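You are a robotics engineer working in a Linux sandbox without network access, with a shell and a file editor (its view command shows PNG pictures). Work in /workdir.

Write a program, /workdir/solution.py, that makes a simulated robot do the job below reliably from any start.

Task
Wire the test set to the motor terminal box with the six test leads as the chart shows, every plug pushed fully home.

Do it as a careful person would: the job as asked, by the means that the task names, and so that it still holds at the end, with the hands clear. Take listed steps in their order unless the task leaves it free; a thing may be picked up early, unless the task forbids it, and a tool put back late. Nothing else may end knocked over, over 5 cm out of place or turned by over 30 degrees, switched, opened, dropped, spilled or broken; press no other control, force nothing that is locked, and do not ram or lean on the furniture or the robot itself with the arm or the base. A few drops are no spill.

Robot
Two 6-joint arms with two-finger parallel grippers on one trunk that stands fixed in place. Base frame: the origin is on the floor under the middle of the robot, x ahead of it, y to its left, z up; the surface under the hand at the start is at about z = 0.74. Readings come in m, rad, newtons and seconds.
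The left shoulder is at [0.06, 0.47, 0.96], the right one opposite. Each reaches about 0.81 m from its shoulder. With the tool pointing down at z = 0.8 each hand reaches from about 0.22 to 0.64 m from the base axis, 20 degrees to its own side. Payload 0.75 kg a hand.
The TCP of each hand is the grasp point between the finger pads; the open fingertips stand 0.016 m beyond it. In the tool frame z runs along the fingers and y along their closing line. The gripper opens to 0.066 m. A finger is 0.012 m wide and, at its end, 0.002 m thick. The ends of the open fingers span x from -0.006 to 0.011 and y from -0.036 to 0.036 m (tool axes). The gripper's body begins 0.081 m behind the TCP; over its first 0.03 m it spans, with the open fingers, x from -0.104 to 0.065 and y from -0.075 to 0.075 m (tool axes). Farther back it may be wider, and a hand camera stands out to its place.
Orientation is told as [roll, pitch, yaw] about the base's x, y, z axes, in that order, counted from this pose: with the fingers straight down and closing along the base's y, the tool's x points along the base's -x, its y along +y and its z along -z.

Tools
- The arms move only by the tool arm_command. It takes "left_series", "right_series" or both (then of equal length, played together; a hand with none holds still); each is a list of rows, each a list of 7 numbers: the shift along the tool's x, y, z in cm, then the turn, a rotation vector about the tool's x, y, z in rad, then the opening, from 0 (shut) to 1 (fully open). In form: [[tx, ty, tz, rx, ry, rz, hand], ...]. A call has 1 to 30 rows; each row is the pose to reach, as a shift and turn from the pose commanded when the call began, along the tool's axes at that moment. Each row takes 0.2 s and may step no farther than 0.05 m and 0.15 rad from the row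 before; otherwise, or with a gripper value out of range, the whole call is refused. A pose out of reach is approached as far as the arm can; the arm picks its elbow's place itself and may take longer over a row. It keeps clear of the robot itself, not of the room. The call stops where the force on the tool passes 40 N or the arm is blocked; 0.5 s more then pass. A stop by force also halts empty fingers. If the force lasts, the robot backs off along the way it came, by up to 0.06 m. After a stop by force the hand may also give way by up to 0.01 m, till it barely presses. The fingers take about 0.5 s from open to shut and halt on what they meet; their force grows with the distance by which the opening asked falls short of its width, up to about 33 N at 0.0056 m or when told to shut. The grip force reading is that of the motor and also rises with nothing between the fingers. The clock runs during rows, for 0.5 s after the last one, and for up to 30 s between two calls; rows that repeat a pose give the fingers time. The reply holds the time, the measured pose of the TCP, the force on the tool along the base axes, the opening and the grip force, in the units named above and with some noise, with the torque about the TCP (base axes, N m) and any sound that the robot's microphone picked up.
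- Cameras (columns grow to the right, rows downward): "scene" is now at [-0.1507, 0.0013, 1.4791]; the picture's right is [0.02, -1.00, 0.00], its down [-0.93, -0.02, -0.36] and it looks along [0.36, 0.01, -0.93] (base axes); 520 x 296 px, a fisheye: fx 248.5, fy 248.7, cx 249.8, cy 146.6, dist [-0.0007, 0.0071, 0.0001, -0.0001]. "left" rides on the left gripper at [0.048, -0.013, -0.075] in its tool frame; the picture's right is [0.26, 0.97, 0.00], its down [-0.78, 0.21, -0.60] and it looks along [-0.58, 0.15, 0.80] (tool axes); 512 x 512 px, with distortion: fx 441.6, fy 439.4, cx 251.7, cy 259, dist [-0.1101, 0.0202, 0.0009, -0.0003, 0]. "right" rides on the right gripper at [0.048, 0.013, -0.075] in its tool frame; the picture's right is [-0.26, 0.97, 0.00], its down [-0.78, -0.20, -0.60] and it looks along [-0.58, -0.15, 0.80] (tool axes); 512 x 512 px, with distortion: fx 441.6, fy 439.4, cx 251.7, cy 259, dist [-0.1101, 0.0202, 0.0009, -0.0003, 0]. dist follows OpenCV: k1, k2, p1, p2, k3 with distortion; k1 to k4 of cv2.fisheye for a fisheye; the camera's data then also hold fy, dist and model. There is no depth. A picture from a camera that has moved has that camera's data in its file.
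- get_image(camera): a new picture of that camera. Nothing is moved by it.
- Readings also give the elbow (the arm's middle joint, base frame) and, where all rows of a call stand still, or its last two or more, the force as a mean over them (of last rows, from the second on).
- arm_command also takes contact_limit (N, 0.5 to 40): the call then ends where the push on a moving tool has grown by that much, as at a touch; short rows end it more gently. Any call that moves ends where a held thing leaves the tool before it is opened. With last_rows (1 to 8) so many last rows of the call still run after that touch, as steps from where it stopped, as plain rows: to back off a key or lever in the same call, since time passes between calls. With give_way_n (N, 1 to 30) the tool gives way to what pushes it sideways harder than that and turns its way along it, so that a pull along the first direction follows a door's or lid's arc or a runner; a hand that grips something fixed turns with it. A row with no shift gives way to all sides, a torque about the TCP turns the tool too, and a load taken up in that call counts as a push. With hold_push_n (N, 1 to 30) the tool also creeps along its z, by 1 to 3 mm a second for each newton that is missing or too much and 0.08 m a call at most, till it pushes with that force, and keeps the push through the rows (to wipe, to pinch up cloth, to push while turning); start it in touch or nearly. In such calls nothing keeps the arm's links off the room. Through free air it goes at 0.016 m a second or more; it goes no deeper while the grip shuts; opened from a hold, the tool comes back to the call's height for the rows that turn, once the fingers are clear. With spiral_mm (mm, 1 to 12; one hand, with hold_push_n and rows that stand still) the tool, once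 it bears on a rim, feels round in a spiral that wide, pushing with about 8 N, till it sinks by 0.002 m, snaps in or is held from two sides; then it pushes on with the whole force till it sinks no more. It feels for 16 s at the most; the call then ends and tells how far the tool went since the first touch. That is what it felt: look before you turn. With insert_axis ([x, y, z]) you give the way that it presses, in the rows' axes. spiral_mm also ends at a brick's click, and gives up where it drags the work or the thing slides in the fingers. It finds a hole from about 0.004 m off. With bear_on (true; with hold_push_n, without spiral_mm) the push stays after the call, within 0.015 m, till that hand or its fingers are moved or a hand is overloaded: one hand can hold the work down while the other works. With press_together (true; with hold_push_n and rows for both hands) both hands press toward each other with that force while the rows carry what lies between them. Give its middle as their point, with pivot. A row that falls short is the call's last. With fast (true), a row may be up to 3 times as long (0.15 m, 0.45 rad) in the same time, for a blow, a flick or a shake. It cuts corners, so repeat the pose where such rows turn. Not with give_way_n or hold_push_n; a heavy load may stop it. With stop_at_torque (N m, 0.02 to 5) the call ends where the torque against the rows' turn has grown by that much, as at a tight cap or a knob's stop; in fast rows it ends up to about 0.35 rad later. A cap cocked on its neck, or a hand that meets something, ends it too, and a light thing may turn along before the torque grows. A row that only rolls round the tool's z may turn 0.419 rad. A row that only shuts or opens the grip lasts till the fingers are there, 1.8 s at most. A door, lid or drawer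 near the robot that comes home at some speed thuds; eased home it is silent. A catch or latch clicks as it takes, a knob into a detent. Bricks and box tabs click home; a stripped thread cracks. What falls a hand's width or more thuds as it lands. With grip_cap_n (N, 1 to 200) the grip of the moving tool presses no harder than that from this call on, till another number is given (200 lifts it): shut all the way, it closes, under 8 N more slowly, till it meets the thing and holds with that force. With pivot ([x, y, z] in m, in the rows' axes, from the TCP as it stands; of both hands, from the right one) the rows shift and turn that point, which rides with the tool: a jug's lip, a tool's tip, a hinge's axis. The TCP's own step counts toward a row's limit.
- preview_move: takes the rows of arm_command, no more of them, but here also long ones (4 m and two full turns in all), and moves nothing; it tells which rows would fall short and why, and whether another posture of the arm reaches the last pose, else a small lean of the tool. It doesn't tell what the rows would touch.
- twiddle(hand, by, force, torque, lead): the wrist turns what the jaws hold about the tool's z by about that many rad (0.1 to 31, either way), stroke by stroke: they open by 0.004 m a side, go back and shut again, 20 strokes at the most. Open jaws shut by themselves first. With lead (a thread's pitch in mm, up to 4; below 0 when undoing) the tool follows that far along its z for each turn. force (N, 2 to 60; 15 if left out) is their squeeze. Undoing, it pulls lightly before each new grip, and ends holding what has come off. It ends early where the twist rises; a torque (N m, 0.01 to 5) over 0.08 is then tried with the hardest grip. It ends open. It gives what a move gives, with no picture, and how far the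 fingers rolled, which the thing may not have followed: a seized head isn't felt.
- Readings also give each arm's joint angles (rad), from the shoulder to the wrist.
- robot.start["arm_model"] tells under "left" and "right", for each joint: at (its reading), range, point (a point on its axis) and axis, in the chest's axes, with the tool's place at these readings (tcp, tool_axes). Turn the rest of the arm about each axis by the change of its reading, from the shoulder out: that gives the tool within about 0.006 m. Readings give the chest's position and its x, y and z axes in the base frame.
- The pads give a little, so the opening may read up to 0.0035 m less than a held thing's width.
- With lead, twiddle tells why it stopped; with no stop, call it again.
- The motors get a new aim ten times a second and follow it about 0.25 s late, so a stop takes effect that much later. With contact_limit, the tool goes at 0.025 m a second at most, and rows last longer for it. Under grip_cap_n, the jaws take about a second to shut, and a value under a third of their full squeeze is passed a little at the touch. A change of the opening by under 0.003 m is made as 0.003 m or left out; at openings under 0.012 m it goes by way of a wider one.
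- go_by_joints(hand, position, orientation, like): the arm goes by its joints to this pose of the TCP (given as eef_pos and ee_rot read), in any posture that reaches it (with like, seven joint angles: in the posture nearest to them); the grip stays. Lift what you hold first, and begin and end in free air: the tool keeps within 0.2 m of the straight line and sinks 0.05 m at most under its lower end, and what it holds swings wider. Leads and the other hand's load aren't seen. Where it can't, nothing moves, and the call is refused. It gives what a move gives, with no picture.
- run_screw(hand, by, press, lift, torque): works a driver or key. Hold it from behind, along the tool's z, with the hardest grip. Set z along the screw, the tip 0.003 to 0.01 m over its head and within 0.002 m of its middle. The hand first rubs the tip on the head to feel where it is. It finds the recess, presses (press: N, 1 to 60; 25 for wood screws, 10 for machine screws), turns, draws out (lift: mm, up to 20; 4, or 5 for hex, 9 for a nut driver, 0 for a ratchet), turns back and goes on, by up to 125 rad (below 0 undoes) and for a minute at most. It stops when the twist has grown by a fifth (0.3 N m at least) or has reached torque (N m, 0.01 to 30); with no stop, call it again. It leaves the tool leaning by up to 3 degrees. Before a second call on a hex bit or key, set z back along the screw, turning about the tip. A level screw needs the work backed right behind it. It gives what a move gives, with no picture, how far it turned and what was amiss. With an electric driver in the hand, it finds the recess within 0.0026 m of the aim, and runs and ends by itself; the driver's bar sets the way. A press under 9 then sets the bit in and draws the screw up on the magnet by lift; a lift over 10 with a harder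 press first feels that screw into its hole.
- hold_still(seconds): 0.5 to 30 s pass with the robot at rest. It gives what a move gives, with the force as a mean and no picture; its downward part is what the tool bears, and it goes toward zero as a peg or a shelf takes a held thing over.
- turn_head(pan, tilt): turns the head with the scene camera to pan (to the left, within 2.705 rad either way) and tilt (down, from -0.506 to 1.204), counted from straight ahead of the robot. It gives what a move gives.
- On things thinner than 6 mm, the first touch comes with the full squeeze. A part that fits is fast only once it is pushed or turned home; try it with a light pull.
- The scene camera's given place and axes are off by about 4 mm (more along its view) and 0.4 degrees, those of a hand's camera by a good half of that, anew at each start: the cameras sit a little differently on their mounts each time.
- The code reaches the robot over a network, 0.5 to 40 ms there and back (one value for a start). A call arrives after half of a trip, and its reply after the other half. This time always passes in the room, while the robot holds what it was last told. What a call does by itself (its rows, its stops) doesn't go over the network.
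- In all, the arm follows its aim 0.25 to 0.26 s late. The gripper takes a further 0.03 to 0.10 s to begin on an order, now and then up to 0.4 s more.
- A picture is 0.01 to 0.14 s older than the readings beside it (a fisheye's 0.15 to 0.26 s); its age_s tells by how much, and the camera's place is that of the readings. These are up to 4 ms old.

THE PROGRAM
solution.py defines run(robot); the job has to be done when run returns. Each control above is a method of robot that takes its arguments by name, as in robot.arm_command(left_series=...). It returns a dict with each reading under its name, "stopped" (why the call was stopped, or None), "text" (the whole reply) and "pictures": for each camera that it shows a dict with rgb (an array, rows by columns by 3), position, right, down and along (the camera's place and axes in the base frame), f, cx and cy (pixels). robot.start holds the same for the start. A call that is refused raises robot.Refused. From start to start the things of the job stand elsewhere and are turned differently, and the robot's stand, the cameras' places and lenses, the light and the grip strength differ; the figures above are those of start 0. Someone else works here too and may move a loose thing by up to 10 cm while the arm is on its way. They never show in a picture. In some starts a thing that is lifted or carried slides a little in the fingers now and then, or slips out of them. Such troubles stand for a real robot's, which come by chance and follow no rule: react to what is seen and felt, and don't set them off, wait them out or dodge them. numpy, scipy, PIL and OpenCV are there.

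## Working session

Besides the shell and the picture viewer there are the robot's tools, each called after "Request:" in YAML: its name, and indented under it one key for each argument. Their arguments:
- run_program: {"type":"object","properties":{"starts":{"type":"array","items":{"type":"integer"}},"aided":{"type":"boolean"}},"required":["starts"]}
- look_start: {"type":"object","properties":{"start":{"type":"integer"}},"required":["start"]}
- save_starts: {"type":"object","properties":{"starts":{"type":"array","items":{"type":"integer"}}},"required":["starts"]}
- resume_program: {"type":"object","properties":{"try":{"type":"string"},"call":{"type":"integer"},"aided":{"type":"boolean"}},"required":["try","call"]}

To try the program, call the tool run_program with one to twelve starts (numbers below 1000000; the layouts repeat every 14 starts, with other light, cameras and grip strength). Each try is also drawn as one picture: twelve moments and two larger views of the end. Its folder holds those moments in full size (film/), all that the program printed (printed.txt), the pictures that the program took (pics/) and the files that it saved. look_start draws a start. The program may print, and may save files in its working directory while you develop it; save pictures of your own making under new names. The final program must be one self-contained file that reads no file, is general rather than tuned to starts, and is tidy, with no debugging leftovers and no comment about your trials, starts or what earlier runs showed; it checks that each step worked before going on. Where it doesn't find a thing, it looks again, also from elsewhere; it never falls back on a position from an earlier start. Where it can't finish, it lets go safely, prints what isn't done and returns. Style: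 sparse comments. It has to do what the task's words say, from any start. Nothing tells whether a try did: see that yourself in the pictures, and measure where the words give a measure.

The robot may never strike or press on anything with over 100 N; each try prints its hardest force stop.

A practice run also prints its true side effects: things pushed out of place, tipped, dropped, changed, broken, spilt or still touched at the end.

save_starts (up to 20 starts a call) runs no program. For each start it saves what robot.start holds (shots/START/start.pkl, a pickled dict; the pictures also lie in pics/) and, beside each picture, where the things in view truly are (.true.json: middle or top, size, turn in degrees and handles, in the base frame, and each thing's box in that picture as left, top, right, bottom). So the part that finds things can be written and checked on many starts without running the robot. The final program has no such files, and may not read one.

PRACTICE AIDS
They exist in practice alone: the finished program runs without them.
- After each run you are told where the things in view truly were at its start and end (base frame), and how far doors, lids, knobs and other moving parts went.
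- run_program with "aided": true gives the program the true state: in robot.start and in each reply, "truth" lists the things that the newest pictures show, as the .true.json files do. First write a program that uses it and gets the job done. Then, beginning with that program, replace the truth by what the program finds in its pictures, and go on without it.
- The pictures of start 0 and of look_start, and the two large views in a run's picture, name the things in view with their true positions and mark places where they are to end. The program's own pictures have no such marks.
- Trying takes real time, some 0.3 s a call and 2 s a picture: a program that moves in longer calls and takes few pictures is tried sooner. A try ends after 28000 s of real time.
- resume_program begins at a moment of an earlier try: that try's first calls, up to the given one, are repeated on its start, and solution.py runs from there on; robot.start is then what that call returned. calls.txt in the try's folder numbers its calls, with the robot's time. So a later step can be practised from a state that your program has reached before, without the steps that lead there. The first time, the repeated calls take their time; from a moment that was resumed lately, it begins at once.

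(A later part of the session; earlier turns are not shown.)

```bash
cd /workdir && cat src/g_job.py
```

```text
# ---------------------------------------------------------------- the job

CARRY, ALOFT = TABLE + 0.11, TABLE + 0.135
SHORT = 0.0015
SHOULDER = -BODY_HALF - 0.008
LEANS = (22, 30, 10, 36, 0)


class Job:
    """A socket is (panel, place), both counted from the left. A loose plug is (quality, pose, the view that showed it)."""

    def __init__(self, robot):
        self.robot = robot
        self.arms = [Arm(robot, name) for name in SIDE]
        self.panels = []
        self.board = None
        self.chart = {}
        self.loose = {colour: [] for colour in COLOURS}
        self.mislaid = {colour: [] for colour in COLOURS}
        self.misses = dict.fromkeys(COLOURS, 0)
        self.moves = dict.fromkeys(COLOURS, 0)
        self.wired = {}
        self.snapped = set()
        self.busy = None
        self.held = None
        self.colour = None
        self.origin = None

    # ------------------------------------------------------------ getting about

    @property
    def boxes(self):
        return [panel.pose for panel in self.panels]

    def seat(self, socket, depth=HOME):
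        """The pose of a plug whose pin is this deep in a socket."""
        return self.panels[socket[0]].pose @ pose(SOCKETS[socket[1]] + (depth - PIN_END, 0, 0))

    def clearance(self, tool, opening, load=(), but=None):
        """How far the hand keeps from the boxes, their plugs, what stands behind and the robot's beam, and its body from the bench."""
        points = apply(tool, np.vstack([HAND, finger_points(opening), *load]))
        room = [box_distance(self.boxes, points), points[:len(HAND), 2].min() - TABLE - 0.01,
                np.maximum(points[:, 0] - BEAM_FRONT, points[:, 2] - BEAM_TOP).min()]
        plugs = [apply(self.seat(socket), SPINE) for socket in self.wired if socket != but]
        return min(room + [hand_distance(tool, opening, np.vstack(plugs)) - BODY_RADIUS] if plugs else room)

    def usable(self, arm, tool, opening=NARROW, margin=0.004, elbow=0.65, but=None):
        return self.clearance(tool, opening, but=but) > margin and arm.posture(tool, elbow) is not None

    def ascent(self, arm, low, height, opening, load=()):
        """Two stops from a pose up to this height, as far along the fingers as there is room."""
        full = max(0, height - low[2, 3]) / max(0.6, -low[2, 2])
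        least, ways = min(0.01, self.clearance(low, opening, load) - 0.002), []
        for along, back in ((full, 0), (0.04, 0), (0, 0), (0.02, 0.04), (0, 0.06)):
            first = backed(low, min(along, full))
            top = arm.drawn_in(lifted(first, height, min(back, full))) if full else low
            steps = (blend(A, B, share) for A, B in ((low, first), (first, top)) for share in (0.25, 0.5, 0.75, 1))
            fault = 2 * any(self.clearance(T, opening, load) < least for T in steps) + any(arm.posture(T, 0.45) is None for T in (first, top) if not np.allclose(T, low))
            ways.append((fault, [first, top]))
            if not fault:
                break
        return min(ways, key=lambda way: way[0])[1]

    def go(self, arm, *stops, **options):
        """Move; a hand that is held back gives way, so that a cable that it has caught goes slack."""
        try:
            arm.move(*stops, **options)
        except Snag:
            eased = (shifted(arm.tool, arm.force * distance / (np.linalg.norm(arm.force) + 1)) for distance in (0.05, 0.03, 0.015))
            for T in itertools.islice((T for T in eased if T[2, 3] > TABLE + 0.03 and self.usable(arm, T, arm.opening, elbow=0.4)), 1):
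                arm.move(T, step=0.015, learn=False)
            raise

    def rise(self, arm):
        if arm.tool[2, 3] < ALOFT - 0.015:
            self.go(arm, *self.ascent(arm, arm.tool, ALOFT, arm.opening), rest=0, learn=False, wary=True)

    def travel(self, arm, goal, opening=None, low=False):
        """Go up, across over the cables and down to a pose; or else straight and low."""
        if self.busy not in (None, arm):
            self.park(self.busy)
        self.busy = arm
        if opening and opening > arm.opening + 0.01:
            self.rise(arm)
        arm.expect(goal)
        floor, load = (ALOFT, ()) if self.held is None else (TABLE if low else CARRY, [apply(self.held, PIN[-16::4])])
        start, width = arm.tool, opening or arm.opening
        least = min(0.01, *(self.clearance(T, width, load) - 0.003 for T in (start, goal)))
        up, down = (self.ascent(arm, T, floor, width, load) for T in (start, goal))
        for more, back in ((0, 0), (0, 0.03), (0.03, 0.05), (0.06, 0), (0.06, 0.08), (0.12, 0.03), (0.12, 0.12)):
            stops = [*up, *(arm.drawn_in(lifted(way[1], floor + more, back)) for way in (up, down)), *down[::-1], goal]
            stops = [T for T, last in zip(stops, [start] + stops) if not np.allclose(T, last)] or [goal]
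            path = arm.route(stops, 0.02)
            if path and min(self.clearance(arm.forward(q)[0], width, load) for q in path) >= least:
                return self.go(arm, *stops, grip=opening and min(1.0, opening / JAW), wary=self.held is not None)
        raise Setback(f"no clear way to {goal[:3, 3].round(2)}")

    def park(self, arm):
        goal = pose((0.25, 0.40 * arm.side, 1.05), tool_axes(rad(20)))
        if arm.tool[2, 3] < ALOFT + 0.05:
            self.busy = arm
            self.travel(arm, shifted(goal, (0.03, -0.08 * arm.side, -0.07)), JAW)
        arm.move(goal, grip=1)
        if self.busy is arm:
            self.busy = None

    def look(self, arm, first=None, doubt=0.02):
        """A hand picture; where a panel shows, it also tells where the hand truly is."""
        view = arm.look()
        ahead = apply(view.pose, (0, 0, 0.15))
        view.anchor = None
        tries = [(first, doubt)] if first and doubt < 0.02 else []
        tries += [(panel, 0.02 if arm.offsets else 0.06) for panel in sorted(self.panels, key=lambda p: (p is not first, np.linalg.norm(p.pose[:3, 3] - ahead)))]
        for panel, doubt in tries:
            T = panel.track(view, doubt)
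            if T is not None:
                arm.correct(view, panel.pose @ inv(T))
                view.anchor = panel
                break
        return view

    # ------------------------------------------------------------ the boxes and the chart

    def find_boxes(self):
        for arm in self.arms:
            self.park(arm)
        for pan, tilt in ((0, 0.75), (0.15, 0.6), (-0.15, 0.9)):
            self.robot.turn_head(pan=pan, tilt=tilt)
            scene = View(self.robot.get_image(camera="scene")["pictures"]["scene"])
            boxes, self.board = spot_boxes(scene), spot_chart(scene)
            if boxes and self.board is not None:
                self.panels = [Panel(T) for T in boxes]
                return
        raise Setback("the two boxes and the chart were not found")

    def learn_panels(self):
        sightings = []
        for arm, panel in zip(self.arms, self.panels):
            views, yaw = [], yaw_of(panel.pose)
            for distance, lean, aside in ((0.40, 20, 0), (0.45, 15, 0), (0.45, 15, 0.02), (0.45, 15, -0.02), (0.5, 5, 0), (0.48, 10, 0)):
                target = apply(panel.pose, (0, aside + np.clip((inv(panel.pose) @ panel.apparent)[1, 3], -0.06, 0.06), 0.005))
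                arm.move(arm.aimed_at(target, distance, rad(lean), yaw - rad(10) * arm.side, (-0.015, 0, 0.016)))
                views.append(arm.look())
                if panel.learn(views[-1]):
                    break
            else:
                raise Setback("a socket panel could not be made out")
            for distance, lean, aside, swing in ((0.27, 20, -0.09, -15), (0.22, 25, 0.06, -20)):
                target = apply(panel.pose, (0, aside * arm.side, 0))
                arm.move(arm.aimed_at(target, distance, rad(lean), yaw + rad(swing) * arm.side))
                views.append(arm.look())
            mount, quality = fit_mount(views, arm.mount, arm.opening)
            dbg("mount", arm.name, quality, gap(arm.mount, mount) * 1e3)
            if quality > 0.6:
                for view in views:
                    view.pose = view.pose @ inv(arm.mount) @ mount
                    hide_fingers(view, mount, arm.opening)
                arm.mount = mount
            sightings += views[-3:]
            self.park(arm)
        self.place_panels(sightings)

    def place_panels(self, views):
        """Put the panels where the hand cameras' places and their pictures agree best."""
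        rough = np.array([[*p.pose[:2, 3], yaw_of(p.pose)] for p in self.panels])
        seen = [(view, [(k, T) for k, T in enumerate(p.track(view, 0.06) for p in self.panels) if T is not None]) for view in views]
        placed = lambda x: [flat(px, py, TABLE + SOCKET_HEIGHT, yaw) for px, py, yaw in x.reshape(2, 3)]

        def residuals(x):
            poses, parts = placed(x), [((x.reshape(2, 3) - rough) / (0.015, 0.01, 0.03)).ravel()]
            for view, found in seen:
                cameras = [poses[k] @ inv(T) for k, T in found]
                parts += [gap(view.pose, camera)[[0, 1, 5]] / (0.005, 0.005, 0.08) for camera in cameras]
                if len(cameras) == 2:
                    parts.append(gap(*cameras)[[0, 1, 5]] / (0.003, 0.003, 0.012))
            return np.concatenate(parts)

        x = least_squares(residuals, rough.ravel(), loss="soft_l1", x_scale=0.01).x
        dbg("panels", rough.ravel(), x, [[k for k, _ in found] for _, found in seen], residuals(x))
        for panel, T in zip(self.panels, placed(x)):
            panel.pose = T

    def read_chart(self):
        """Match the chart's labels with those over the sockets."""
        shapes, seen = [label_shapes(panel) for panel in self.panels], {}
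        arm = self.arms[int(self.board[1, 3] < 0)]
        for distance, aside, lean in ((0.62, -0.02, 42), (0.55, -0.1, 42), (0.55, 0.09, 42), (0.5, -0.13, 30), (0.5, 0.12, 30)):
            target = apply(self.board, (0, aside, 0))
            self.travel(arm, arm.aimed_at(target, distance, rad(lean), yaw_of(self.board) - rad(15) * arm.side, (-0.022, 0, 0.016)))
            rows = read_rows(self.look(arm), self.board, shapes)
            if rows:
                colours = tuple(rows[0])
                seen[colours] = np.maximum(seen.get(colours, 0), rows[1])
                self.chart = match_sockets(colours, seen[colours])
                dbg("== chart", self.chart)
                if self.chart:
                    return
        raise Setback("the chart could not be read")

    # ------------------------------------------------------------ finding plugs

    def inspect(self, spot, distance, swing=0.0, panel=None):
        """Look down on a place of the bench."""
        target = np.array([*spot[:2], LYING])
        near = self.arms[int(target[1] < (0 if self.busy is None else -0.05 * self.busy.side))]
        for arm, lean, more in itertools.product([near] + self.arms, (0, 10, -10, 20, 30), (0, 0.03, 0.06, 0.1)):
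            tool = arm.aimed_at(target, distance + more, rad(lean), swing - rad(15) * arm.side, (0.004, 0, 0.016))
            if tool[2, 3] > ALOFT - 0.01 and self.usable(arm, tool, JAW, 0.015, 0.55):
                self.travel(arm, tool, JAW)
                return self.look(arm, panel)
        raise Setback(f"no view of {target.round(2)}")

    def open_sockets(self, colour):
        return [socket for socket in self.chart[colour] if socket not in self.wired]

    def plugs(self, colour):
        """The loose plugs of a lead as last seen, the left one first."""
        return sorted((T for _, T, _ in self.loose[colour]), key=lambda T: -T[1, 3])

    def note_plugs(self, view, spot, size, colour, strict=True):
        """Tells whether all loose plugs of this lead are known now."""
        seated = [view.pixels(self.seat(socket)[:3, 3]) for socket in self.chart[colour] if socket in self.wired]
        fresh = [(quality, T, view) for quality, T in find_plugs(view, self.boxes, spot, size, colour, strict)
                 if all(np.linalg.norm(view.pixels(T[:3, 3]) - uv) > 20 for uv in seated)]
        same = lambda one, other: np.linalg.norm(one[1][:2, 3] - other[1][:2, 3]) < 0.03
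        older = [old for old in self.loose[colour] if not any(same(old, new) and new[0] > old[0] for new in fresh)]
        fresh = [new for new in fresh if not any(same(old, new) for old in older)]
        wanted = len(self.open_sockets(colour))
        self.loose[colour] = sorted(fresh + older, key=lambda plug: -plug[0])[:wanted]
        dbg("plugs", colour, [((T[:2, 3] * 1e3).round().tolist(), round(np.degrees(yaw_of(T))), round(q, 2)) for q, T, _ in self.loose[colour]])
        return len(self.loose[colour]) == wanted

    def sweep(self):
        for y in np.arange(0.525, -0.6, -0.15):
            with contextlib.suppress(Setback):
                view = self.inspect((0.44, y), 0.33)
                for colour in COLOURS:
                    self.note_plugs(view, (0.44, y), 0.4, colour)

    def locate(self, colour):
        """Seek the loose plugs of this lead where they were, then ever farther off, and at last by a rough match."""
        wanted, last_seen = len(self.open_sockets(colour)), self.loose[colour]
        guesses, self.loose[colour] = ([T[:2, 3] for T in self.plugs(colour)] + self.mislaid[colour])[:wanted], []
        spots = [np.mean([other for other in guesses if np.linalg.norm(other - guess) < 0.1], 0) for guess in guesses]
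        spots = [spot for k, spot in enumerate(spots) if k == 0 or not np.allclose(spot, spots[0])]
        grid = [np.array([x, y]) for k, x in enumerate((0.32, 0.42, 0.52)) for y in np.arange(-0.55 + 0.07 * (k % 2), 0.6, 0.14)]
        ends = spots + [self.seat(socket)[:2, 3] for socket in self.chart[colour] if socket in self.wired]
        grid.sort(key=lambda spot: min([np.linalg.norm(spot - end) for end in ends], default=0))
        looks = [(spot, distance, swing) for distance, swing in ((0.24, 0), (0.31, 0.45), (0.27, -0.45)) for spot in spots]
        for k, (spot, distance, swing) in enumerate(looks + [(spot, 0.3, 0) for spot in grid]):
            if self.loose[colour] and k >= len(looks) + 8:
                break
            if k < len(looks) and any(np.linalg.norm(T[:2, 3] - spot) < 0.02 for T in self.plugs(colour)):
                continue
            with contextlib.suppress(Setback):
                if self.note_plugs(self.inspect(spot, distance, swing * np.sign(spot[1])), spot, 0.36, colour):
                    break
        for spot, distance, swing in looks:
            if not self.loose[colour]:
                with contextlib.suppress(Setback):
                    self.note_plugs(self.inspect(spot, distance, swing), spot, 0.15, colour, strict=False)
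        if not self.loose[colour]:
            self.loose[colour] = last_seen
            raise Impasse(f"a {colour} plug was not found")
        found = self.plugs(colour)
        guesses.sort(key=lambda guess: -min(np.linalg.norm(guess - T[:2, 3]) for T in found))
        self.mislaid[colour] = guesses[:wanted - len(found)]
< truncated lines 268-498 >
...the fingers; tells the picture."""
        view = self.look(arm, panel, doubt)
        held = fit_held(view, arm.mount, arm.opening, self.colour, self.held, fresh) if arm.opening > 0.008 else None
        if held is None:
            raise Setback(f"the {self.colour} plug is no longer seen in the fingers")
        self.held = held
        return view

    def put_down(self, arm, place, grip, low=False):
        axes = (place @ grip)[:3, :3]
        tool = pose(place[:3, 3] - axes @ self.held[:3, 3], axes)
        self.travel(arm, shifted(tool, (0, 0, 0.025)), low=low)
        self.look(arm)
        tips = np.vstack([finger_corners(side, arm.opening)[:4] for side in (1, -1)])
        sink = apply(tool, np.vstack([tips, apply(self.held, BODY)]))[:, 2].min() - TABLE
        arm.move(shifted(tool, (0, 0, -sink - 0.001)), step=0.008, learn=False)
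        self.leave(arm)

    def leave(self, arm):
        self.let_go(arm)
        arm.move(backed(arm.tool, 0.012), step=0.012, rest=0, learn=False)
        arm.move(*self.ascent(arm, arm.tool, TABLE + 0.065, 0.05), grip=0.05 / JAW, step=0.012, rest=0, learn=False)

    def let_go(self, arm):
        self.loose[self.colour].insert(0, (1.0, level(arm.tool @ self.held), None))
        self.held = None
        arm.set_grip(NARROW)

    def refuges(self, here):
        """Places for a plug after a setback; first one inside the lead that it lay by, whose cable may have caught it."""
        places = [flat(x, here[1, 3], LYING, yaw) for x in (0.35, 0.39, 0.43) for yaw in (0, yaw_of(here))]
        if self.origin is None:
            return places
        for path in self.lead_paths():
            if np.linalg.norm(path[:, :2] - self.origin[:2, 3], axis=1).min() < 0.05:
                inward = np.array([0.46, path[:, 1].mean()]) - self.origin[:2, 3]
                spots = [self.origin[:2, 3] + inward * min(1, far / np.linalg.norm(inward)) for far in (0.05, 0.03, 0.015)]
                places = [flat(*spot, LYING, yaw) for spot in spots for yaw in (yaw_of(self.origin), 0)] + places
                break
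        return places + [self.origin]

    def recover(self, colour, setback):
        """After a setback: lay down what is held and get the hand up."""
        dbg("!! setback", setback)
        self.misses[colour] += 1
        arm = self.busy
        if self.held is not None and arm.opening > SHUT:
            with contextlib.suppress(Setback):
                here = arm.tool @ self.held
                if box_distance(self.boxes, apply(here, PIN)) < 0.03 and here[2, 3] > LYING + 0.02:
                    arm.move(shifted(arm.tool, -0.03 * here[:3, 0]), step=0.012)
                grip = upright(inv(self.held))
                place = next((T for T in self.refuges(here) if self.can_take(arm, T, grip, -0.1)), None)
                if place is not None:
                    self.put_down(arm, place, grip, isinstance(setback, Snag))
        if self.held is not None:
            self.let_go(arm)
        if arm is not None:
            with contextlib.suppress(Setback):
                self.rise(arm)

    # ------------------------------------------------------------ plugging in

    def lined_up(self, arm, socket, depth):
        """The tool pose that has the held plug's pin this deep in a socket."""
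        grip = upright(inv(self.held))
        roll = self.socket_roll(arm, socket, grip, False)
        if roll is None:
            raise Setback(f"the {self.colour} plug sits askew in the fingers")
        return self.seat(socket, depth) @ nudge([0, 0, 0, roll, 0, 0]) @ grip

    def pin_tip(self, arm, socket, doubt=0.004):
        """Where the held pin's tip is, counted from the mouth of a socket; None if the panel is not made out."""
        panel = self.panels[socket[0]]
        view = self.watch(arm, panel, doubt)
        tip = apply(inv(self.seat(socket, PIN_END)) @ view.pose @ inv(arm.mount) @ self.held, (PIN_END, 0, 0))
        dbg("tip", tip * 1e3, arm.force, view.anchor is panel)
        return tip if view.anchor is panel else None

    def enter(self, arm, socket, aside):
        """Steer the pin into its socket by sight, and the last bit by feel; tells whether it is in."""
        def step(place, push=(0, 0, 0), learn=True):
            arm.creep(pose(apply(mouth, place) - axes @ apply(self.held, (PIN_END, 0, 0)), axes), mouth[:3, :3] @ push, learn)
            return self.pin_tip(arm, socket)

        arm.move(self.lined_up(arm, socket, -0.026), step=0.012)
        at = self.pin_tip(arm, socket, 0.01)
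        mouth, axes = self.seat(socket, PIN_END), self.lined_up(arm, socket, 0)[:3, :3]
        for depth in (-0.018, -0.011, -0.005, -0.001):
            at = None if at is None else step(aside + (depth, 0, 0))
        for tries in range(8):
            if at is None or at[0] > 0.0035 or np.linalg.norm((aside - at)[1:]) > 0.005:
                break
            miss = (aside - at) * (0, 1, 1)
            beyond = miss * min(1, 0.0004 * tries / (np.linalg.norm(miss) + 1e-6))
            at = step(aside + beyond + (at[0] + 0.002, 0, 0), 800 * beyond + (1.5 + 0.4 * tries, 0, 0), False)
        return at is not None and at[0] > 0.0035 and np.linalg.norm(at[1:]) < 0.0025

    def plug_in(self, arm, socket):
        arm.snapped = False
        self.travel(arm, shifted(self.lined_up(arm, socket, -0.045), (0, 0, 0.012)))
        for rise in (0.03, 0.06, None):
            if self.pin_tip(arm, socket, 0.02) is not None:
                break
            if rise is None:
                raise Setback("the panel is hidden")
            arm.move(shifted(self.lined_up(arm, socket, -0.045 - rise), (0, 0, rise)), step=0.02)
        for aside in 0.0013 * np.array([(0, 0, 0), (0, 0, 1), (0, 0, -1), (0, 1, 0), (0, -1, 0)]):
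            if self.enter(arm, socket, aside):
                self.misses[self.colour] = 0
                return self.seat_fully(arm, socket)
        raise Setback(f"the {self.colour} plug did not find its socket")

    def push_home(self, arm, socket):
        """Push straight, ever harder, till the plug snaps in. The hand keeps its bearing, so that the pin does not jam."""
        seat, axes = self.seat(socket, 0), arm.tool[:3, :3]
        for force in (7, 13, 18, 22, 25, 28, 31, 34):
            plug = arm.tool @ self.held
            depth = (inv(seat) @ plug)[0, 3]
            if depth < 0.001:
                raise Setback(f"the {self.colour} plug came out of its socket")
            if arm.snapped or depth > HOME + 0.004 or arm.opening < SHUT:
                break
            goal = pose(plug[:3, 3] + seat[:3, 0] * np.clip(HOME - depth, 0, 0.003) - axes @ self.held[:3, 3], axes)
            arm.creep(goal, seat[:3, 0] * force, learn=False)
            self.look(arm, self.panels[socket[0]], 0.004)
            dbg("push", force, (inv(seat) @ arm.tool @ self.held)[0, 3] * 1e3, arm.force)
        arm.creep(arm.tool, learn=False)
        if arm.snapped:
            self.snapped.add(socket)

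    def is_home(self, socket, depth):
        return socket in self.snapped and depth is not None and depth > HOME - SHORT

    def comb(self, arm, socket, way):
        """Stroke the panel on both sides of a plug, upward (1) or downward (-1), to free a cable that it pinches."""
        mouth = arm.tool @ inv(upright(inv(self.seat(socket, PIN_END)) @ arm.tool))
        for lean in (35, 30, 25):
            axes = mouth[:3, :3] @ tool_axes(rad(lean))
            tip = axes @ (finger_corners(1, 0)[2] * (1, 0, 1))
            stroke = [pose(apply(mouth, (x, 0, way * z)) - tip, axes)
                      for x, z in ((-0.014, -0.02), (-0.003, -0.02), (0, -0.016), (0, -0.004), (0, 0.008), (0, 0.02), (0, 0.02), (-0.014, 0.02))]
            if all(arm.posture(T, 0.4) is not None for T in stroke):
                arm.move(*stroke[:2], grip=0.02 / JAW, step=0.008, learn=False)
                for k, T in enumerate(stroke[2:-1]):
                    self.look(arm, self.panels[socket[0]], 0.004)
                    arm.creep(T, mouth[:3, :3] @ (2, 0, way * k), learn=False)
                    dbg("comb", apply(inv(mouth), arm.tool[:3, 3] + tip) * 1e3, arm.force)
                return arm.move(stroke[-1], step=0.008, learn=False)

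    def seat_fully(self, arm, socket):
        """Push the held plug home and let go. Without a snap it is taken afresh, unless twice seen to be right in."""
        depths = []
        for way in (0, None) if socket in self.snapped else (0, -1, 1, None):
            self.push_home(arm, socket)
            arm.set_grip(NARROW)
            self.held, self.wired[socket] = None, self.colour
            depth = seated_depth(self.look(arm, self.panels[socket[0]]), self.colour, self.seat(socket))
            depths.append(depth or 0)
            if sum(seen > HOME - SHORT / 3 for seen in depths) > 1:
                self.snapped.add(socket)
            dbg("== seated", self.colour, socket, socket in self.snapped, depth)
            if depth is None or self.is_home(socket, depth) or way is None:
                break
            grip = next((grip for server, grip in self.seated_grips(socket) if server is arm), None)
            if grip is None:
                break
            if way and depth < HOME - SHORT:
                self.comb(arm, socket, way)
            self.take_seated(arm, socket, grip, depth)
        arm.move(backed(arm.tool, 0.05), step=0.015, rest=0, learn=False)
        if depth is None:
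            self.verify(socket)

    def seated_grips(self, socket):
        return [(arm, nudge([0, 0, 0, self.socket_roll(arm, socket, grip), 0, 0]) @ grip) for arm, grip in self.servers(self.wired[socket], socket)]

    def take_seated(self, arm, socket, grip, depth):
        """Take a plug in its socket close behind its body, so that it cannot slide in the fingers when pushed."""
        tool = self.seat(socket, min(depth, HOME)) @ shifted(grip, (SHOULDER - apply(grip, PAD)[0], 0, 0))
        arm.snapped = False
        for distance in (0.012, 0):
            arm.move(backed(tool, distance), grip=NARROW / JAW, step=0.008)
            self.look(arm, self.panels[socket[0]])
        arm.creep(tool)
        arm.set_grip(0, 3)
        if not SHUT < arm.opening < 0.0155:
            arm.set_grip(NARROW)
            raise Setback(f"the fingers did not close on the seated {self.wired[socket]} plug")
        self.colour, self.held, self.origin = self.wired.pop(socket), inv(arm.tool) @ self.seat(socket, depth), None

    def depth_from_above(self, socket):
        """The deepest that a socket's plug is seen to sit, or None if it isn't seen."""
        panel, depths = self.panels[socket[0]], []
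        for swing in (0, 0.4, -0.4):
            view = self.inspect(apply(self.seat(socket), (0.005, 0, 0)), 0.24, swing, panel)
            depth = seated_depth(view, self.wired[socket], self.seat(socket)) if view.anchor is panel else None
            depths += [] if depth is None else [depth]
            if depths and depths[0] > HOME - SHORT / 2:
                break
        dbg("== check", self.wired[socket], socket, np.array(depths) * 1e3)
        return np.median(depths) if depths else None

    def verify(self, socket):
        """Tells whether this socket's plug is home. If not, it is pushed in again, or noted as loose."""
        colour, panel, depth = self.wired[socket], self.panels[socket[0]], self.depth_from_above(socket)
        if self.is_home(socket, depth):
            return True
        for arm, grip in self.seated_grips(socket)[:1]:
            self.travel(arm, backed(self.seat(socket) @ grip, 0.03), NARROW)
            closer = seated_depth(self.look(arm, panel), colour, self.seat(socket))
            if depth is None and closer is None:
                del self.wired[socket]
                self.snapped.discard(socket)
                self.loose[colour].insert(0, (1.0, level(self.seat(socket, -0.02)), None))
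                raise Setback(f"the {colour} plug is not in its socket")
            if depth is None and self.is_home(socket, closer):
                return True
            self.take_seated(arm, socket, grip, depth if closer is None else closer)
            self.seat_fully(arm, socket)
        return False

    def confirm(self, socket):
        colour = self.wired[socket]
        try:
            return self.verify(socket)
        except Setback as setback:
            self.recover(colour, setback)
            return False

    # ------------------------------------------------------------ the whole

    def hindrance(self, colour):
        """Leads that lie in the middle, and that will cover few others, come first."""
        middle = np.mean([box[1, 3] for box in self.boxes]) / 2
        return 0.04 * len(self.covered(colour)) + abs(np.mean([T[1, 3] for T in self.plugs(colour)] or [1]) - middle)

    def connect(self, colour):
        self.make_way(colour)
        for _ in range(10):
            if self.open_sockets(colour):
                try:
                    self.advance(colour)
                except Setback as setback:
                    self.recover(colour, setback)
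                    if isinstance(setback, Impasse):
                        break

    def review(self):
        """Plug in again what has been pulled out, before more leads can cover it."""
        wired = dict(self.wired)
        for k in sorted({socket[0] for socket in wired}):
            with contextlib.suppress(Setback):
                view = self.inspect(apply(self.panels[k].pose, (-0.015, 0, 0)), 0.33, 0, self.panels[k])
                for socket, colour in wired.items():
                    if socket[0] == k and seated_depth(view, colour, self.seat(socket)) is None:
                        self.confirm(socket)
        for colour in sorted({colour for socket, colour in wired.items() if socket not in self.wired}):
            self.connect(colour)

    def wire(self):
        """Tells the sockets whose plug was seen to be home at the end."""
        self.find_boxes()
        self.learn_panels()
        self.read_chart()
        self.sweep()
        for _ in range(4):
            waiting = [colour for colour in COLOURS if self.open_sockets(colour)]
            while waiting:
                self.review()
                waiting.sort(key=self.hindrance)
                self.connect(waiting.pop(0))
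            home = [socket for socket in sorted(self.wired) if self.confirm(socket)]
            dbg("== home", len(home))
            if len(home) == 2 * len(COLOURS):
                break
        return home


def run(robot):
    job = Job(robot)
    try:
        home = job.wire()
        for colour, sockets in job.chart.items():
            if not set(sockets) <= set(home):
                print(f"Not done: the {colour} lead is not fully home at both ends.")
    except Setback as setback:
        print(f"Not done: {setback}.")
    for arm in job.arms:
        with contextlib.suppress(Setback):
            job.park(arm)
```

```bash
cd /workdir && sed -n 264,500p src/g_job.py
```

```text
            raise Impasse(f"a {colour} plug was not found")
        found = self.plugs(colour)
        guesses.sort(key=lambda guess: -min(np.linalg.norm(guess - T[:2, 3]) for T in found))
        self.mislaid[colour] = guesses[:wanted - len(found)]

    def uncover(self, colour):
        """Fresh poses of this lead's loose plugs, which are first drawn from under any cable."""
        self.locate(colour)
        for _ in range(2 if self.misses[colour] % 4 < 2 else 0):
            under = [(T, view) for _, T, view in self.loose[colour] if buried(view, colour, T)]
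            if not under or not self.pull_free(colour, *under[0]):
                break
            self.locate(colour)
        return self.plugs(colour)

    # ------------------------------------------------------------ choosing what to do

    def socket_roll(self, arm, socket, grip, strict=True):
        """The least roll about the pin with which this arm serves a socket, or None."""
        choices = [(0, 0.9), (8, 0.9), (16, 0.9), (16, 0.7), (22, 0.7)] + ([] if strict else [(22, 0.5), (30, 0.5), (-10, 0.5)])
        for roll, elbow in choices:
            rolled = nudge([0, 0, 0, -rad(roll) * arm.side, 0, 0]) @ grip
            if all(self.usable(arm, self.seat(socket, depth) @ rolled, 0.013, 0.001, elbow, socket) for depth in (0.018, -0.035)):
                return -rad(roll) * arm.side
        return None

    def can_take(self, arm, plug, grip, spare=0.0):
        tool = level(plug) @ grip
        return self.usable(arm, tool, elbow=0.62 + spare) and self.usable(arm, backed(tool, 0.04), elbow=0.5)

    def grips(self, colour, leans):
        """Leans and places along the body to take a plug by; after a miss, others come first."""
        misses = self.misses[colour]
        places = np.roll([0, -0.007, 0.003], -(misses // 2))
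        return [(rad(lean), along) for along in places for lean in np.roll(leans, -2 * misses)]

    def servers(self, colour, socket):
        """Arms and grips that serve a socket; first those that still do if the plug tilts a little."""
        ways = []
        for lean, along in self.grips(colour, (30, 24, 18, 35, 13)):
            for arm in sorted(self.arms, key=lambda arm: -arm.side * self.seat(socket)[1, 3]):
                if self.socket_roll(arm, socket, grip_on_bench(lean, along)) is not None:
                    tight = any(self.socket_roll(arm, socket, grip_on_bench(lean + tilt, along), False) is None for tilt in (0.08, -0.08))
                    ways.append((tight, arm, grip_on_bench(lean, along)))
        return [way[1:] for way in sorted(ways, key=lambda way: way[0])]

    def ways_to_take(self, plug, places):
        """Arms and grips that take a lying plug at these leans and places along it."""
        grips = (grip_on_bench(lean, along, backwards, rad(roll))
                 for roll in (0, 15, -15, 28, -28) for backwards in (False, True) for lean, along in places)
        return ((arm, grip) for grip in grips for arm in sorted(self.arms, key=lambda arm: -arm.side * plug[1, 3]) if self.can_take(arm, plug, grip))

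    def takers(self, colour, plug):
        """A few arms and grips that lift this plug at all: by its body or, where that keeps failing, by its tail."""
        body = self.grips(colour, LEANS)
        tail = [(rad(lean), along) for along in np.roll([-0.025, -0.038, -0.05], -(self.misses[colour] // 4)) for lean in LEANS]
        for places in (tail, body) if self.stuck(colour) else (body, tail):
            ways = list(itertools.islice(self.ways_to_take(plug, places), 8))
            if ways:
                return ways
        raise Impasse(f"the {colour} plug is out of reach")

    def stuck(self, colour):
        return self.misses[colour] % 4 == 3

    def lead_paths(self, coming=None):
        return [slung(*map(self.seat, self.chart[colour])) for colour in COLOURS if colour == coming or not self.open_sockets(colour)]

    def other_end(self, colour, plug):
        ends = [self.seat(socket) for socket in self.chart[colour] if socket in self.wired] or self.plugs(colour)
        return next((T for T in ends if T is not plug), None)

    def lay_elsewhere(self, colour, plug, goal, servers=(), coming=None):
        """Lay a plug on a free place near the goal, best one from which a server can take it."""
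        takers, other, paths = self.takers(colour, plug), self.other_end(colour, plug), self.lead_paths(coming)
        clutter = clutter_map(self.inspect(goal, 0.3), self.boxes, goal, 0.4)
        footprint, places = block((-0.035, 0.035), (-0.02, 0.02), (0, 0)), []
        for x, y, yaw in itertools.product(np.arange(0.33, 0.46, 0.02), goal[1] + np.arange(-0.12, 0.121, 0.015), rad([0, -20, 20, -40, 40, -60, 60, -90, 90])):
            T = flat(x, y, LYING, yaw)
            cost = 3 * clutter(apply(T, footprint)).mean() + 3 * abs(x - goal[0]) + 4 * abs(y - goal[1]) + 0.3 * yaw ** 2
            cost += sum(cover(T, path) for path in paths) + (np.linalg.norm(T[:2, 3] - plug[:2, 3]) < 0.025)
            if other is not None:
                cost += 12 * max(0, cable_needed(T, other) - CABLE + 0.02) + 0.2 * hairpin(T, other)
                cost += 10 * max(0, 0.07 - (y - other[1, 3]) * np.sign(plug[1, 3] - other[1, 3])) * (len(self.loose[colour]) > 1)
            places.append((cost, T))
        best = (np.inf, None)
        for cost, T in sorted(places, key=lambda place: place[0]):
            if cost > best[0]:
                break
            way = next((way for way in takers if self.can_take(way[0], T, way[1])), None)
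            if way:
                rests = [T, T @ flat(0.012, 0.012, 0, 0.35), T @ flat(0.012, -0.012, 0, -0.35)] if servers else []
                cost += sum(0.25 for rest in rests if not any(self.can_take(arm, rest, grip) for arm, grip in servers[:4]))
                best = min(best, (cost, (*way, T)), key=lambda choice: choice[0])
        if best[1] is None:
            raise Setback(f"no place to lay the {colour} plug")
        arm, grip, place = best[1]
        dbg("== lay", colour, arm.name, plug[:2, 3], round(np.degrees(yaw_of(plug))), "to", place[:2, 3], round(np.degrees(yaw_of(place))), best[0])
        self.pick(arm, colour, plug, grip)
        self.put_down(arm, place, grip)
        self.misses[colour] = 0

    def covered(self, colour):
        """The loose plugs of other leads that this lead would lie over."""
        path = slung(*map(self.seat, self.chart[colour]))
        return [(other, T) for other in COLOURS if other != colour for T in self.plugs(other) if cover(T, path) > 0]

    def make_way(self, colour):
        """Move aside what this lead would cover."""
        for other in [other for other, _ in self.covered(colour)]:
            for _ in range(3):
                try:
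                    self.uncover(other)
                    for plug in [T for name, T in self.covered(colour) if name == other][:1]:
                        self.lay_elsewhere(other, plug, (plug[0, 3] - 0.05, plug[1, 3]), coming=colour)
                    break
                except Setback as setback:
                    self.recover(other, setback)
                    if isinstance(setback, Impasse):
                        break

    def advance(self, colour):
        """Bring one plug of this lead a step further. Its left end stays the left one, so that the cable gets no coil."""
        plugs, sockets = self.uncover(colour), self.open_sockets(colour)
        across = [self.seat(socket)[1, 3] for socket in sockets]
        if len(plugs) == 2:
            faults = [max(0, side * (other[1, 3] - y) + 0.025) + max(0, cable_needed(self.seat(socket), other) - CABLE)
                      + 0.03 * (cover(other, slung(*map(self.seat, sockets))[len(SPINE) * k:][:len(SPINE)]) > 0)
                      for k, (side, other, socket, y) in enumerate(zip((1, -1), plugs[::-1], sockets, across))]
            ready = [k for k in np.argsort(faults) if faults[k] < 0.015 + 0.02 * self.moves[colour] ** 2]
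            pairs = [(plugs[k], sockets[k]) for k in ready]
            leader = int(plugs[0][1, 3] + plugs[1][1, 3] > sum(across))
            side, behind = 1 - 2 * leader, 1 - leader
            if min(faults) > 0.015 and plugs[0][1, 3] - plugs[1][1, 3] > 0.23 and not self.misses[colour]:
                self.moves[colour] = 0
                return self.lay_elsewhere(colour, plugs[behind], (0.38, plugs[leader][1, 3] - side * 0.1), self.servers(colour, sockets[behind]))
        else:
            pairs = [(plugs[0], min(sockets, key=lambda socket: abs(self.seat(socket)[1, 3] - plugs[0][1, 3])))]
        for plug, socket in pairs:
            for arm, grip in self.servers(colour, socket):
                if not self.stuck(colour) and self.can_take(arm, plug, grip):
                    dbg("== direct", colour, arm.name, plug[:2, 3], round(np.degrees(yaw_of(plug))), socket)
                    self.pick(arm, colour, plug, grip)
                    return self.plug_in(arm, socket)
        plug, socket = pairs[0] if pairs else (plugs[leader], sockets[leader])
        y = np.clip(self.seat(socket)[1, 3], -0.02, 0.02)
        if pairs:
            y = np.median([y, plug[1, 3], self.seat(socket)[1, 3]])
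        else:
            y = np.clip(side * max(side * y, side * across[behind] + 0.05), plugs[behind][1, 3] - 0.3, plugs[behind][1, 3] + 0.3)
        for other in plugs:
            beside_box = other is not plug and other[0, 3] > 0.5
            if beside_box and not self.misses[colour] and cable_needed(flat(0.35, y, LYING, 0), other) > CABLE - 0.02:
                return self.lay_elsewhere(colour, other, (0.4, other[1, 3]))
        self.lay_elsewhere(colour, plug, (0.35, y), self.servers(colour, socket))
        self.moves[colour] += 1

    # ------------------------------------------------------------ taking and laying down

    def line_up(self, arm, colour, plug, grip):
        """Bring the fingers close over a lying plug, following it if it has moved; tells the pose to take it in."""
        self.travel(arm, backed(level(plug) @ grip, 0.04), NARROW)
        for look in range(5):
            seen = refit_lying(self.look(arm), self.boxes, colour, plug, 0.65 if look else 0.5)
            if seen is None and not look and not self.misses[colour]:
                raise Setback(f"the {colour} plug is not where it was")
            moved, plug = (0, plug) if seen is None else (np.linalg.norm(seen[:2, 3] - plug[:2, 3]), seen)
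            dbg("hover", plug[:3, 3] * 1e3, np.degrees(yaw_of(plug)), moved)
            tool = level(plug) @ grip
            off = (inv(tool) @ arm.tool)[:3, 3]
            if self.clearance(tool, NARROW) < 0 or moved > 0.01 and not self.can_take(arm, plug, grip, -0.1):
                raise Setback(f"the {colour} plug cannot be taken that way")
            if np.linalg.norm(off[:2]) < 0.003 and off[2] > -0.026:
                break
            if moved > 0.025:
                self.travel(arm, backed(tool, 0.04))
            else:
                over = backed(tool, 0.018 if max(moved, np.linalg.norm(off[:2])) < 0.01 else 0.04)
                arm.move(over, step=0.015)
                if arm.distance_from(over) > 0.012:
                    raise Snag(f"the {arm.name} hand met something over the {colour} plug")
        return tool

    def seize(self, arm, colour, plug, grip):
        """Close the fingers on a lying plug. After a miss they come down a little aside, to get past a cable that lies close."""
        aside = (0, 0.0035, -0.0035, 0)[self.misses[colour] % 4]
        tool = self.line_up(arm, colour, plug, pose((0, aside, 0)) @ grip)
        for sink in (0.002, 0.0055, 0.009):
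            height = arm.tool[2, 3]
            arm.move(shifted(tool, (0, 0, -sink)), step=0.008, learn=False)
            dbg("landed", gap(tool, arm.tool)[:3] * 1e3)
            if arm.tool[2, 3] > min(height - 0.0015, tool[2, 3] - sink + 0.003):
                break
        if arm.tool[2, 3] > tool[2, 3] + 0.007:
            raise Setback(f"the fingers did not get down beside the {colour} plug")
        arm.creep(arm.tool, learn=False)
        arm.set_grip(0, 3)
        if not (SHUT if by_tail(grip) else 0.009) < arm.opening < 0.0142:
            arm.set_grip(NARROW)
            raise Setback(f"the fingers did not close on the {colour} plug alone")
        self.colour, self.held, self.origin = colour, inv(upright(grip)), level(tool @ inv(grip))
        self.loose[colour] = [known for known in self.loose[colour] if known[1] is not plug]
        return tool

    def pick(self, arm, colour, plug, grip):
        """Lift a plug, first drawing its pin from under any cable."""
        tool = self.seize(arm, colour, plug, grip)
        low = backed(tool, 0.008)
        drawn = shifted(low, -0.025 * self.origin[:3, 0])
        if by_tail(grip) or not self.usable(arm, drawn, arm.opening, min(0.01, self.clearance(low, arm.opening) - 0.002), 0.55):
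            drawn = low
        self.go(arm, low, drawn, backed(drawn, 0.007), self.ascent(arm, drawn, tool[2, 3] + 0.045, arm.opening)[1], step=0.012, wary=True)
        if not by_tail(grip) and fouled(self.watch(arm, fresh=True), arm.mount, colour, self.held):
            raise Snag(f"another cable came up with the {colour} plug")

    def pull_free(self, colour, plug, view):
        """Draw a plug by its tail, low over the bench, from under a cable; tells whether there was a way."""
        def cables(first, last, aside):
            return round(40 * cable_share(view, [colour], plug, (first, last), aside))

        places = sorted((-0.026, -0.034, -0.042, -0.05), key=lambda along: cables(along - 0.01, along + 0.008, 0.014))
        far = min((0.04, 0.05, 0.03, 0.06), key=lambda far: cables(-0.02 - far, 0.02 - far, 0.006))
        for along in places[self.misses[colour] % 2:]:
            for arm, grip in self.ways_to_take(plug, [(rad(lean), along) for lean in LEANS]):
                if self.can_take(arm, plug @ pose((-far, 0, 0)), grip):
                    dbg("== pull", colour, arm.name, plug[:2, 3], round(np.degrees(yaw_of(plug))), along, far)
                    tool = self.seize(arm, colour, plug, grip)
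                    drawn = shifted(tool, -far * self.origin[:3, 0])
                    arm.move(backed(tool, 0.008), backed(drawn, 0.008), drawn, step=0.012, learn=False)
                    self.leave(arm)
                    return True
        return False

    def watch(self, arm, panel=None, doubt=0.02, fresh=False):
        """See how the plug sits in the fingers; tells the picture."""
        view = self.look(arm, panel, doubt)
        held = fit_held(view, arm.mount, arm.opening, self.colour, self.held, fresh) if arm.opening > 0.008 else None
```

```bash
cd /workdir && cat src/c_panel.py; cat dev/t71.py; cat dev/runlib.py; ls runs | tail -30
```

```text
# ---------------------------------------------------------------- the two socket panels

def on_face(right, down):
    right, down = np.broadcast_arrays(right, down)
    return np.stack([np.zeros(right.shape), -right, -down], -1)


def face_grid(cell, pad=0.0):
    right = np.arange(-BOX_HALF - pad, BOX_HALF + pad + cell / 2, cell)
    down = np.arange(SOCKET_HEIGHT - BOX_HEIGHT - pad, SOCKET_HEIGHT + pad + cell / 2, cell)
    return on_face(right[None, :], down[:, None])


SOCKETS = on_face((np.arange(6) - 2.5) * SOCKET_STEP, 0.0)


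def face_edges(view, T, points, outward):
    """Where edges of the face lie in the picture, and their normals there."""
    uv = view.lens(apply(T, points))
    tangent = view.lens(apply(T, points + 1e-4 * np.cross(outward, (1, 0, 0)))) - uv
    normals = tangent[:, ::-1] * [1, -1] / (np.linalg.norm(tangent, axis=1, keepdims=True) + 1e-9)
    return uv, normals * np.sign(((view.lens(apply(T, points + 1e-4 * outward)) - uv) * normals).sum(1, keepdims=True))


def spot_boxes(scene):
    """Rough poses of the two panels from the head camera, the left one first."""
    cell = 0.004
    grid = face_grid(cell, cell)
    right, down = -grid[..., 1], -grid[..., 2]
    model = np.where((np.abs(right) < FACE_HALF) & (down > -FACE_TOP) & (down < FACE_BOTTOM), 1.0, 0.4)
    for socket in SOCKETS:
        model[np.linalg.norm(grid - socket, axis=-1) < RING] = 0.25
        model[(np.abs(right + socket[1]) < 0.012) & (np.abs(down + 0.025) < 0.009)] = 0.55
    model = blur(model.astype(np.float32), 0.8)
    grey, along, hits = scene.rgb.min(2), np.arange(-0.65, 0.65, cell), []
    strip = on_face(along[None, :], down[:, :1])
    for yaw in rad(np.arange(-24, 24.1, 1.5)):
        for x in np.arange(0.38, 0.72, 0.004):
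            T = flat(x, 0, TABLE + SOCKET_HEIGHT, yaw)
            score = correlate(sample(grey, scene.pixels(apply(T, strip))), model)[0]
            for k in np.flatnonzero((score == ndi.maximum_filter1d(score, 21)) & (score > 0.4)):
                hits.append((score[k], T @ pose((0, right[0, 0] - along[k], 0))))
    chosen = []
    for score, T in sorted(hits, key=lambda hit: -hit[0]):
        if all(np.linalg.norm(T[:2, 3] - other[:2, 3]) > 0.22 for other in chosen):
            dbg("box", score, T[:3, 3], np.degrees(yaw_of(T)))
            chosen.append(T)
        if len(chosen) == 2:
            return sorted(chosen, key=lambda T: -T[1, 3])
    return None


class Panel:
    """One box's face. Once learnt from a picture, it tells where a hand camera really is."""

    CELL = 0.0005

    def __init__(self, T):
        self.pose = self.apparent = T
        self.print = None

    def find_row(self, view, T):
        grid = face_grid(0.001, 0.07)
        grey = sample(view.rgb.min(2), view.lens(apply(T, grid)))
        r = np.hypot(*np.mgrid[-15:16, -15:16])
        rings = (np.where(r < 2.5, 0, np.where(r < 10, 0.35, 1)), np.where(r < 2.5, 0, np.where(np.abs(r - 10) < 0.6, 0.5, 1)))
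        score = np.max([correlate(grey, blur(ring.astype(np.float32), 1), (r < 14).astype(np.float32)) for ring in rings], 0)
        score = np.pad(score.clip(0, 1), 15) ** 2
        wide, best = cv2.dilate(score, np.ones((5, 5))), (0, None)
        for step, slant in itertools.product(np.arange(33, 44, 0.8), rad(np.arange(-10, 10.1, 1))):
            row = np.outer((np.arange(6) - 2.5) * step, (np.sin(slant), np.cos(slant))).round().astype(int)
            total = sum(np.roll(wide, -d, (0, 1)) for d in row)
            if total.max() > best[0]:
                best = total.max(), row + np.unravel_index(total.argmax(), total.shape)
        if best[0] < 2.2 or (best[1] < 5).any() or (best[1] > np.array(score.shape) - 6).any():
            return None
        cells = [(r - 4, c - 4) + np.array(peak(score[r - 4:r + 5, c - 4:c + 5])[1::-1]).round().astype(int) for r, c in best[1]]
        return view.lens(apply(T, [grid[r, c] for r, c in cells]))

    def learn(self, view):
        """Fit the rings and the face's rim in a picture of the whole face, and keep its print."""
        prior = inv(view.pose) @ self.pose
        row = self.find_row(view, prior)
        if row is None:
            return False
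        spread = np.r_[[0.03] * 3, [0.05] * 3]
        T, _ = solve_pose(view, prior, np.vstack([SOCKETS] * 2), np.vstack([row] * 2), np.repeat(np.eye(2), 6, 0), prior, spread, prior)
        self.apparent = view.pose @ T
        angle = np.linspace(0, 2 * np.pi, 20, endpoint=False)
        spokes = on_face(np.cos(angle), np.sin(angle))
        across, height = np.linspace(-0.11, 0.11, 40), np.linspace(-0.055, 0.04, 20)
        parts = [(socket + RING * spokes, -spokes) for socket in SOCKETS]
        parts += [(on_face(across, -FACE_TOP), (0, 0, 1)), (on_face(across, FACE_BOTTOM), (0, 0, -1)),
                  (on_face(-FACE_HALF, height), (0, 1, 0)), (on_face(FACE_HALF, height), (0, -1, 0))]
        points = np.vstack([p for p, _ in parts])
        outward = np.vstack([np.broadcast_to(n, p.shape) for p, n in parts])
        part = np.concatenate([[k] * len(p) for k, (p, _) in enumerate(parts)])
        grey = view.rgb.min(2)
        for reach in (4, 2.5, 2):
            uv, normals = face_edges(view, T, points, outward)
            found, strength = find_edges(view.free, grey, uv, normals, reach, 1)
            filled = sample(grey, view.lens(apply(T, points + 0.004 * outward))) < 0.8 * sample(grey, uv - 3 * normals)
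            keep = (strength > 3) & (filled | (part >= 6))
            rings = keep & (part < 6)
            if rings.sum() < 40:
                return False
            # A soft lens shows dark rings smaller than they are.
            found[rings] -= normals[rings] * np.median(((found - uv) * normals).sum(1)[rings])
            T, miss = solve_pose(view, T, points[keep], found[keep], normals[keep], prior, spread, prior, 0.4)
        hit = np.bincount(part[keep][miss < 1], minlength=10) / np.bincount(part)
        grid = view.lens(apply(T, face_grid(self.CELL)))
        shown = sample(view.free, grid[12:-12, 12:-12]).mean()
        dbg("learn", hit, np.median(miss), shown)
        if (hit[:6] > 0.5).sum() < 5 or hit[6:8].min() < 0.4 or hit[8:].min() < 0.3 or shown < 0.985:
            return False
        self.print = blur(sample(grey, grid), 0.7)
        slopes = np.dstack([ndi.gaussian_filter(self.print, 1, order=order) for order in ((0, 1), (1, 0))])
        steep = np.linalg.norm(slopes, axis=2)
        cells = np.argwhere(cv2.Canny(*(16 * slopes).astype(np.int16).transpose(2, 0, 1).copy(), 16 * 0.15 * steep.max(), 16 * 0.25 * steep.max(), L2gradient=True))
        cells = cells[(cells > 8).all(1) & (cells < np.array(steep.shape) - 8).all(1)][::2]
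        darker = -slopes[cells[:, 0], cells[:, 1]] / steep[cells[:, 0], cells[:, 1], None]
        found, strength = find_edges(np.ones_like(steep), self.print, cells[:, ::-1].astype(float), darker, 1.5, 1)
        self.marks = (face_grid(self.CELL)[0, 0] + on_face(*(found.T * self.CELL)))[strength > 0]
        self.darker = on_face(*darker.T)[strength > 0]
        return True

    def slide(self, view, grey, T):
        """T moved along the face to where the print matches the picture best."""
        uv = view.lens(apply(T, face_grid(self.CELL)[16:-16:3, 16:-16:3]))
        shown = (sample(view.free, uv) > 0.99).astype(np.float32)
        coarse = blur(self.print, 2)[1::3, 1::3]
        level = blur(sample(grey, uv) * shown, 6) / (blur(shown, 6) + 1e-6)
        c, r, _ = peak(correlate(np.pad(coarse - blur(coarse, 6), 12), blur((sample(grey, uv) - level) * shown, 0.7)))
        return T @ pose(-on_face((c - 17) * 3 * self.CELL, (r - 17) * 3 * self.CELL))

    def fit(self, view, image, marks, T, prior, doubt):
        """Refine a pose by the print's edges; also tells the share of them that was found."""
        points, outward = self.marks[marks], self.darker[marks]
        size = view.K[0, 0] / np.median(apply(prior, points)[:, 2])
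        for reach in (0.003, 0.002, 0.001, 0.0007):
            uv, normals = face_edges(view, T, points, outward)
            found, strength = find_edges(view.free, image, uv, normals, max(1.5, reach * size), 1)
            keep = strength * size > 4000
            if keep.sum() < 40:
                return T, 0
            T, miss = solve_pose(view, T, points[keep], found[keep], normals[keep], prior,
                                 np.r_[[doubt / 4 + 0.001] * 3, [doubt] * 3], np.eye(4), max(0.6, 0.0004 * size))
        good = normals[keep][miss < max(0.6, 0.00035 * size)]
        pinned = np.linalg.eigvalsh(good.T @ good)[0] > 40
        return T, pinned * len(good) / max(1, (sample(view.free, uv) > 0.99).sum())

    def track(self, view, doubt):
        """The panel's pose in the camera frame, or None if too little of it shows. doubt is the hand's likely error in rad."""
        prior = inv(view.pose) @ self.pose
        places = apply(prior, self.marks)
        shown = np.flatnonzero((sample(view.free, view.lens(places)) > 0.5) & (places[:, 2] > 0.03))
        eye = inv(prior)[:3, 3]
        if len(shown) < 120 or eye[0] > -0.4 * np.linalg.norm(eye - self.marks[shown].mean(0)):
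            return None
        middle, marks, grey = places[shown].mean(0), shown[::len(shown) // 600 + 1], view.rgb.min(2)
        soft = blur(grey, np.sqrt(max((0.0007 * view.K[0, 0] / middle[2]) ** 2 - 0.5, 0.2)))
        spread, steps = 0.002 + doubt * (0.1 + middle[2]), np.diag([0.008] * 3 + [0.05] * 3)
        starts = [np.zeros(6)] + [sign * steps[k] * times for k, times in ((2, 1), (5, 1), (2, 2), (3, 1), (4, 1)) for sign in (1, -1)]
        best = (0.47, None)
        for k, start in enumerate([None] + starts):
            T = prior if start is None else self.slide(view, grey, pose(middle) @ nudge(start) @ pose(-middle) @ prior)
            T, share = self.fit(view, soft, marks, T, prior, doubt if k < 2 else max(doubt, 0.02))
            stray = np.linalg.norm(apply(T @ inv(prior), middle) - middle) / spread
            dbg("track", k, len(marks), share, stray, gap(prior, T) * 1e3)
            best = max(best, (share - 0.025 * stray - 0.002 * stray ** 2, T), key=lambda choice: choice[0])
            if best[0] > (0.6 if k == 0 and stray < 0.5 else 0.7):
                break
        return best[1]

exec(open('/workdir/dev/runlib.py').read())
import sys
R=Run(sys.argv[1]); lo,hi=int(sys.argv[2]),int(sys.argv[3])
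for n,e in R.vev.items():
    if lo<=n<=hi and e['arm']==sys.argv[4]:
        g=gap(e['pose'],e.get('final',e['pose']))
        print(n,'q',e['q'].round(2),'off',(e['offset']*1e3).round(),'corr',(g*1e3).round())
exec(open('/workdir/dev/lib.py').read())
class Run:
    def __init__(s,name):
        s.dir=sorted(glob.glob(f'/workdir/runs/{name}*'),key=len)[0]; s.ev=pickle.load(open(s.dir+'/ev.pkl','rb'))
        files=[f for f in sorted(glob.glob(s.dir+'/pics/*.png'),key=lambda f:int(os.path.basename(f).split('_')[0])) if 'scene' not in f and not os.path.basename(f).startswith('000')]
        s.vev=[e for e in s.ev if e['kind']=='view']; s.files={e['n']:f for e,f in zip(s.vev,files)}; s.vev={e['n']:e for e in s.vev}
        if len(files)!=len(s.vev): print('mismatch',len(files),len(s.vev))
    def view(s,n):
        e=s.vev[n]; v=View(load(s.files[n])); v.pose=e.get('final',e['pose']); v.mount=e['mount']; v.opening=e['opening']; hide_fingers(v,e['mount'],e['opening']); return v
    def data(s,n,kind): return [e for e in s.ev if e['n']==n and e['kind']==kind]

def show(name,ns,cols=4,sc=0.8,box=None,gamma=0.7):
    R=Run(name) if isinstance(name,str) else name; out=[]
    for n in ns:
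        v=R.view(n); im=cv2.resize(255*(v.rgb/255)**gamma,None,fx=sc,fy=sc,interpolation=cv2.INTER_CUBIC if sc>1 else cv2.INTER_AREA)
        for d in R.data(n,'fit')[-1:]: draw(v,d['T'],im,(0,255,0) if d.get('colour')!='green' else (255,0,255),sc)
        im=im[::-1,::-1]
        if box: im=im[int(box[1]*sc):int(box[3]*sc),int(box[0]*sc):int(box[2]*sc)]
        im=np.ascontiguousarray(im.clip(0,255).astype(np.uint8)); cv2.putText(im,str(n),(5,20),0,0.7,(255,0,255),2); out.append(im)
    save(tile(out,cols))

_view=Run.view
def _patched(s,n):
    v=_view(s,n)
    if s.dir.endswith('014_start12') and v.mount[1,3]<0 and n>16:
        v.old=v.mount; v.mount=pickle.load(open('/tmp/mounts.pkl','rb'))[('014_start12',0)]; hide_fingers(v,v.mount,v.opening)
    return v
Run.view=_patched
033_start287
033_start289
033_start293
033_start298
033_start312
033_start326
034_start336
034_start340
034_start342
034_start343
034_start344
034_start346
034_start347
034_start349
034_start354
034_start357
034_start368
034_start382
035_start298
035_start337
035_start338
035_start339
035_start340
035_start341
035_start345
035_start348
035_start354
035_start396
035_start410
035_start424
```

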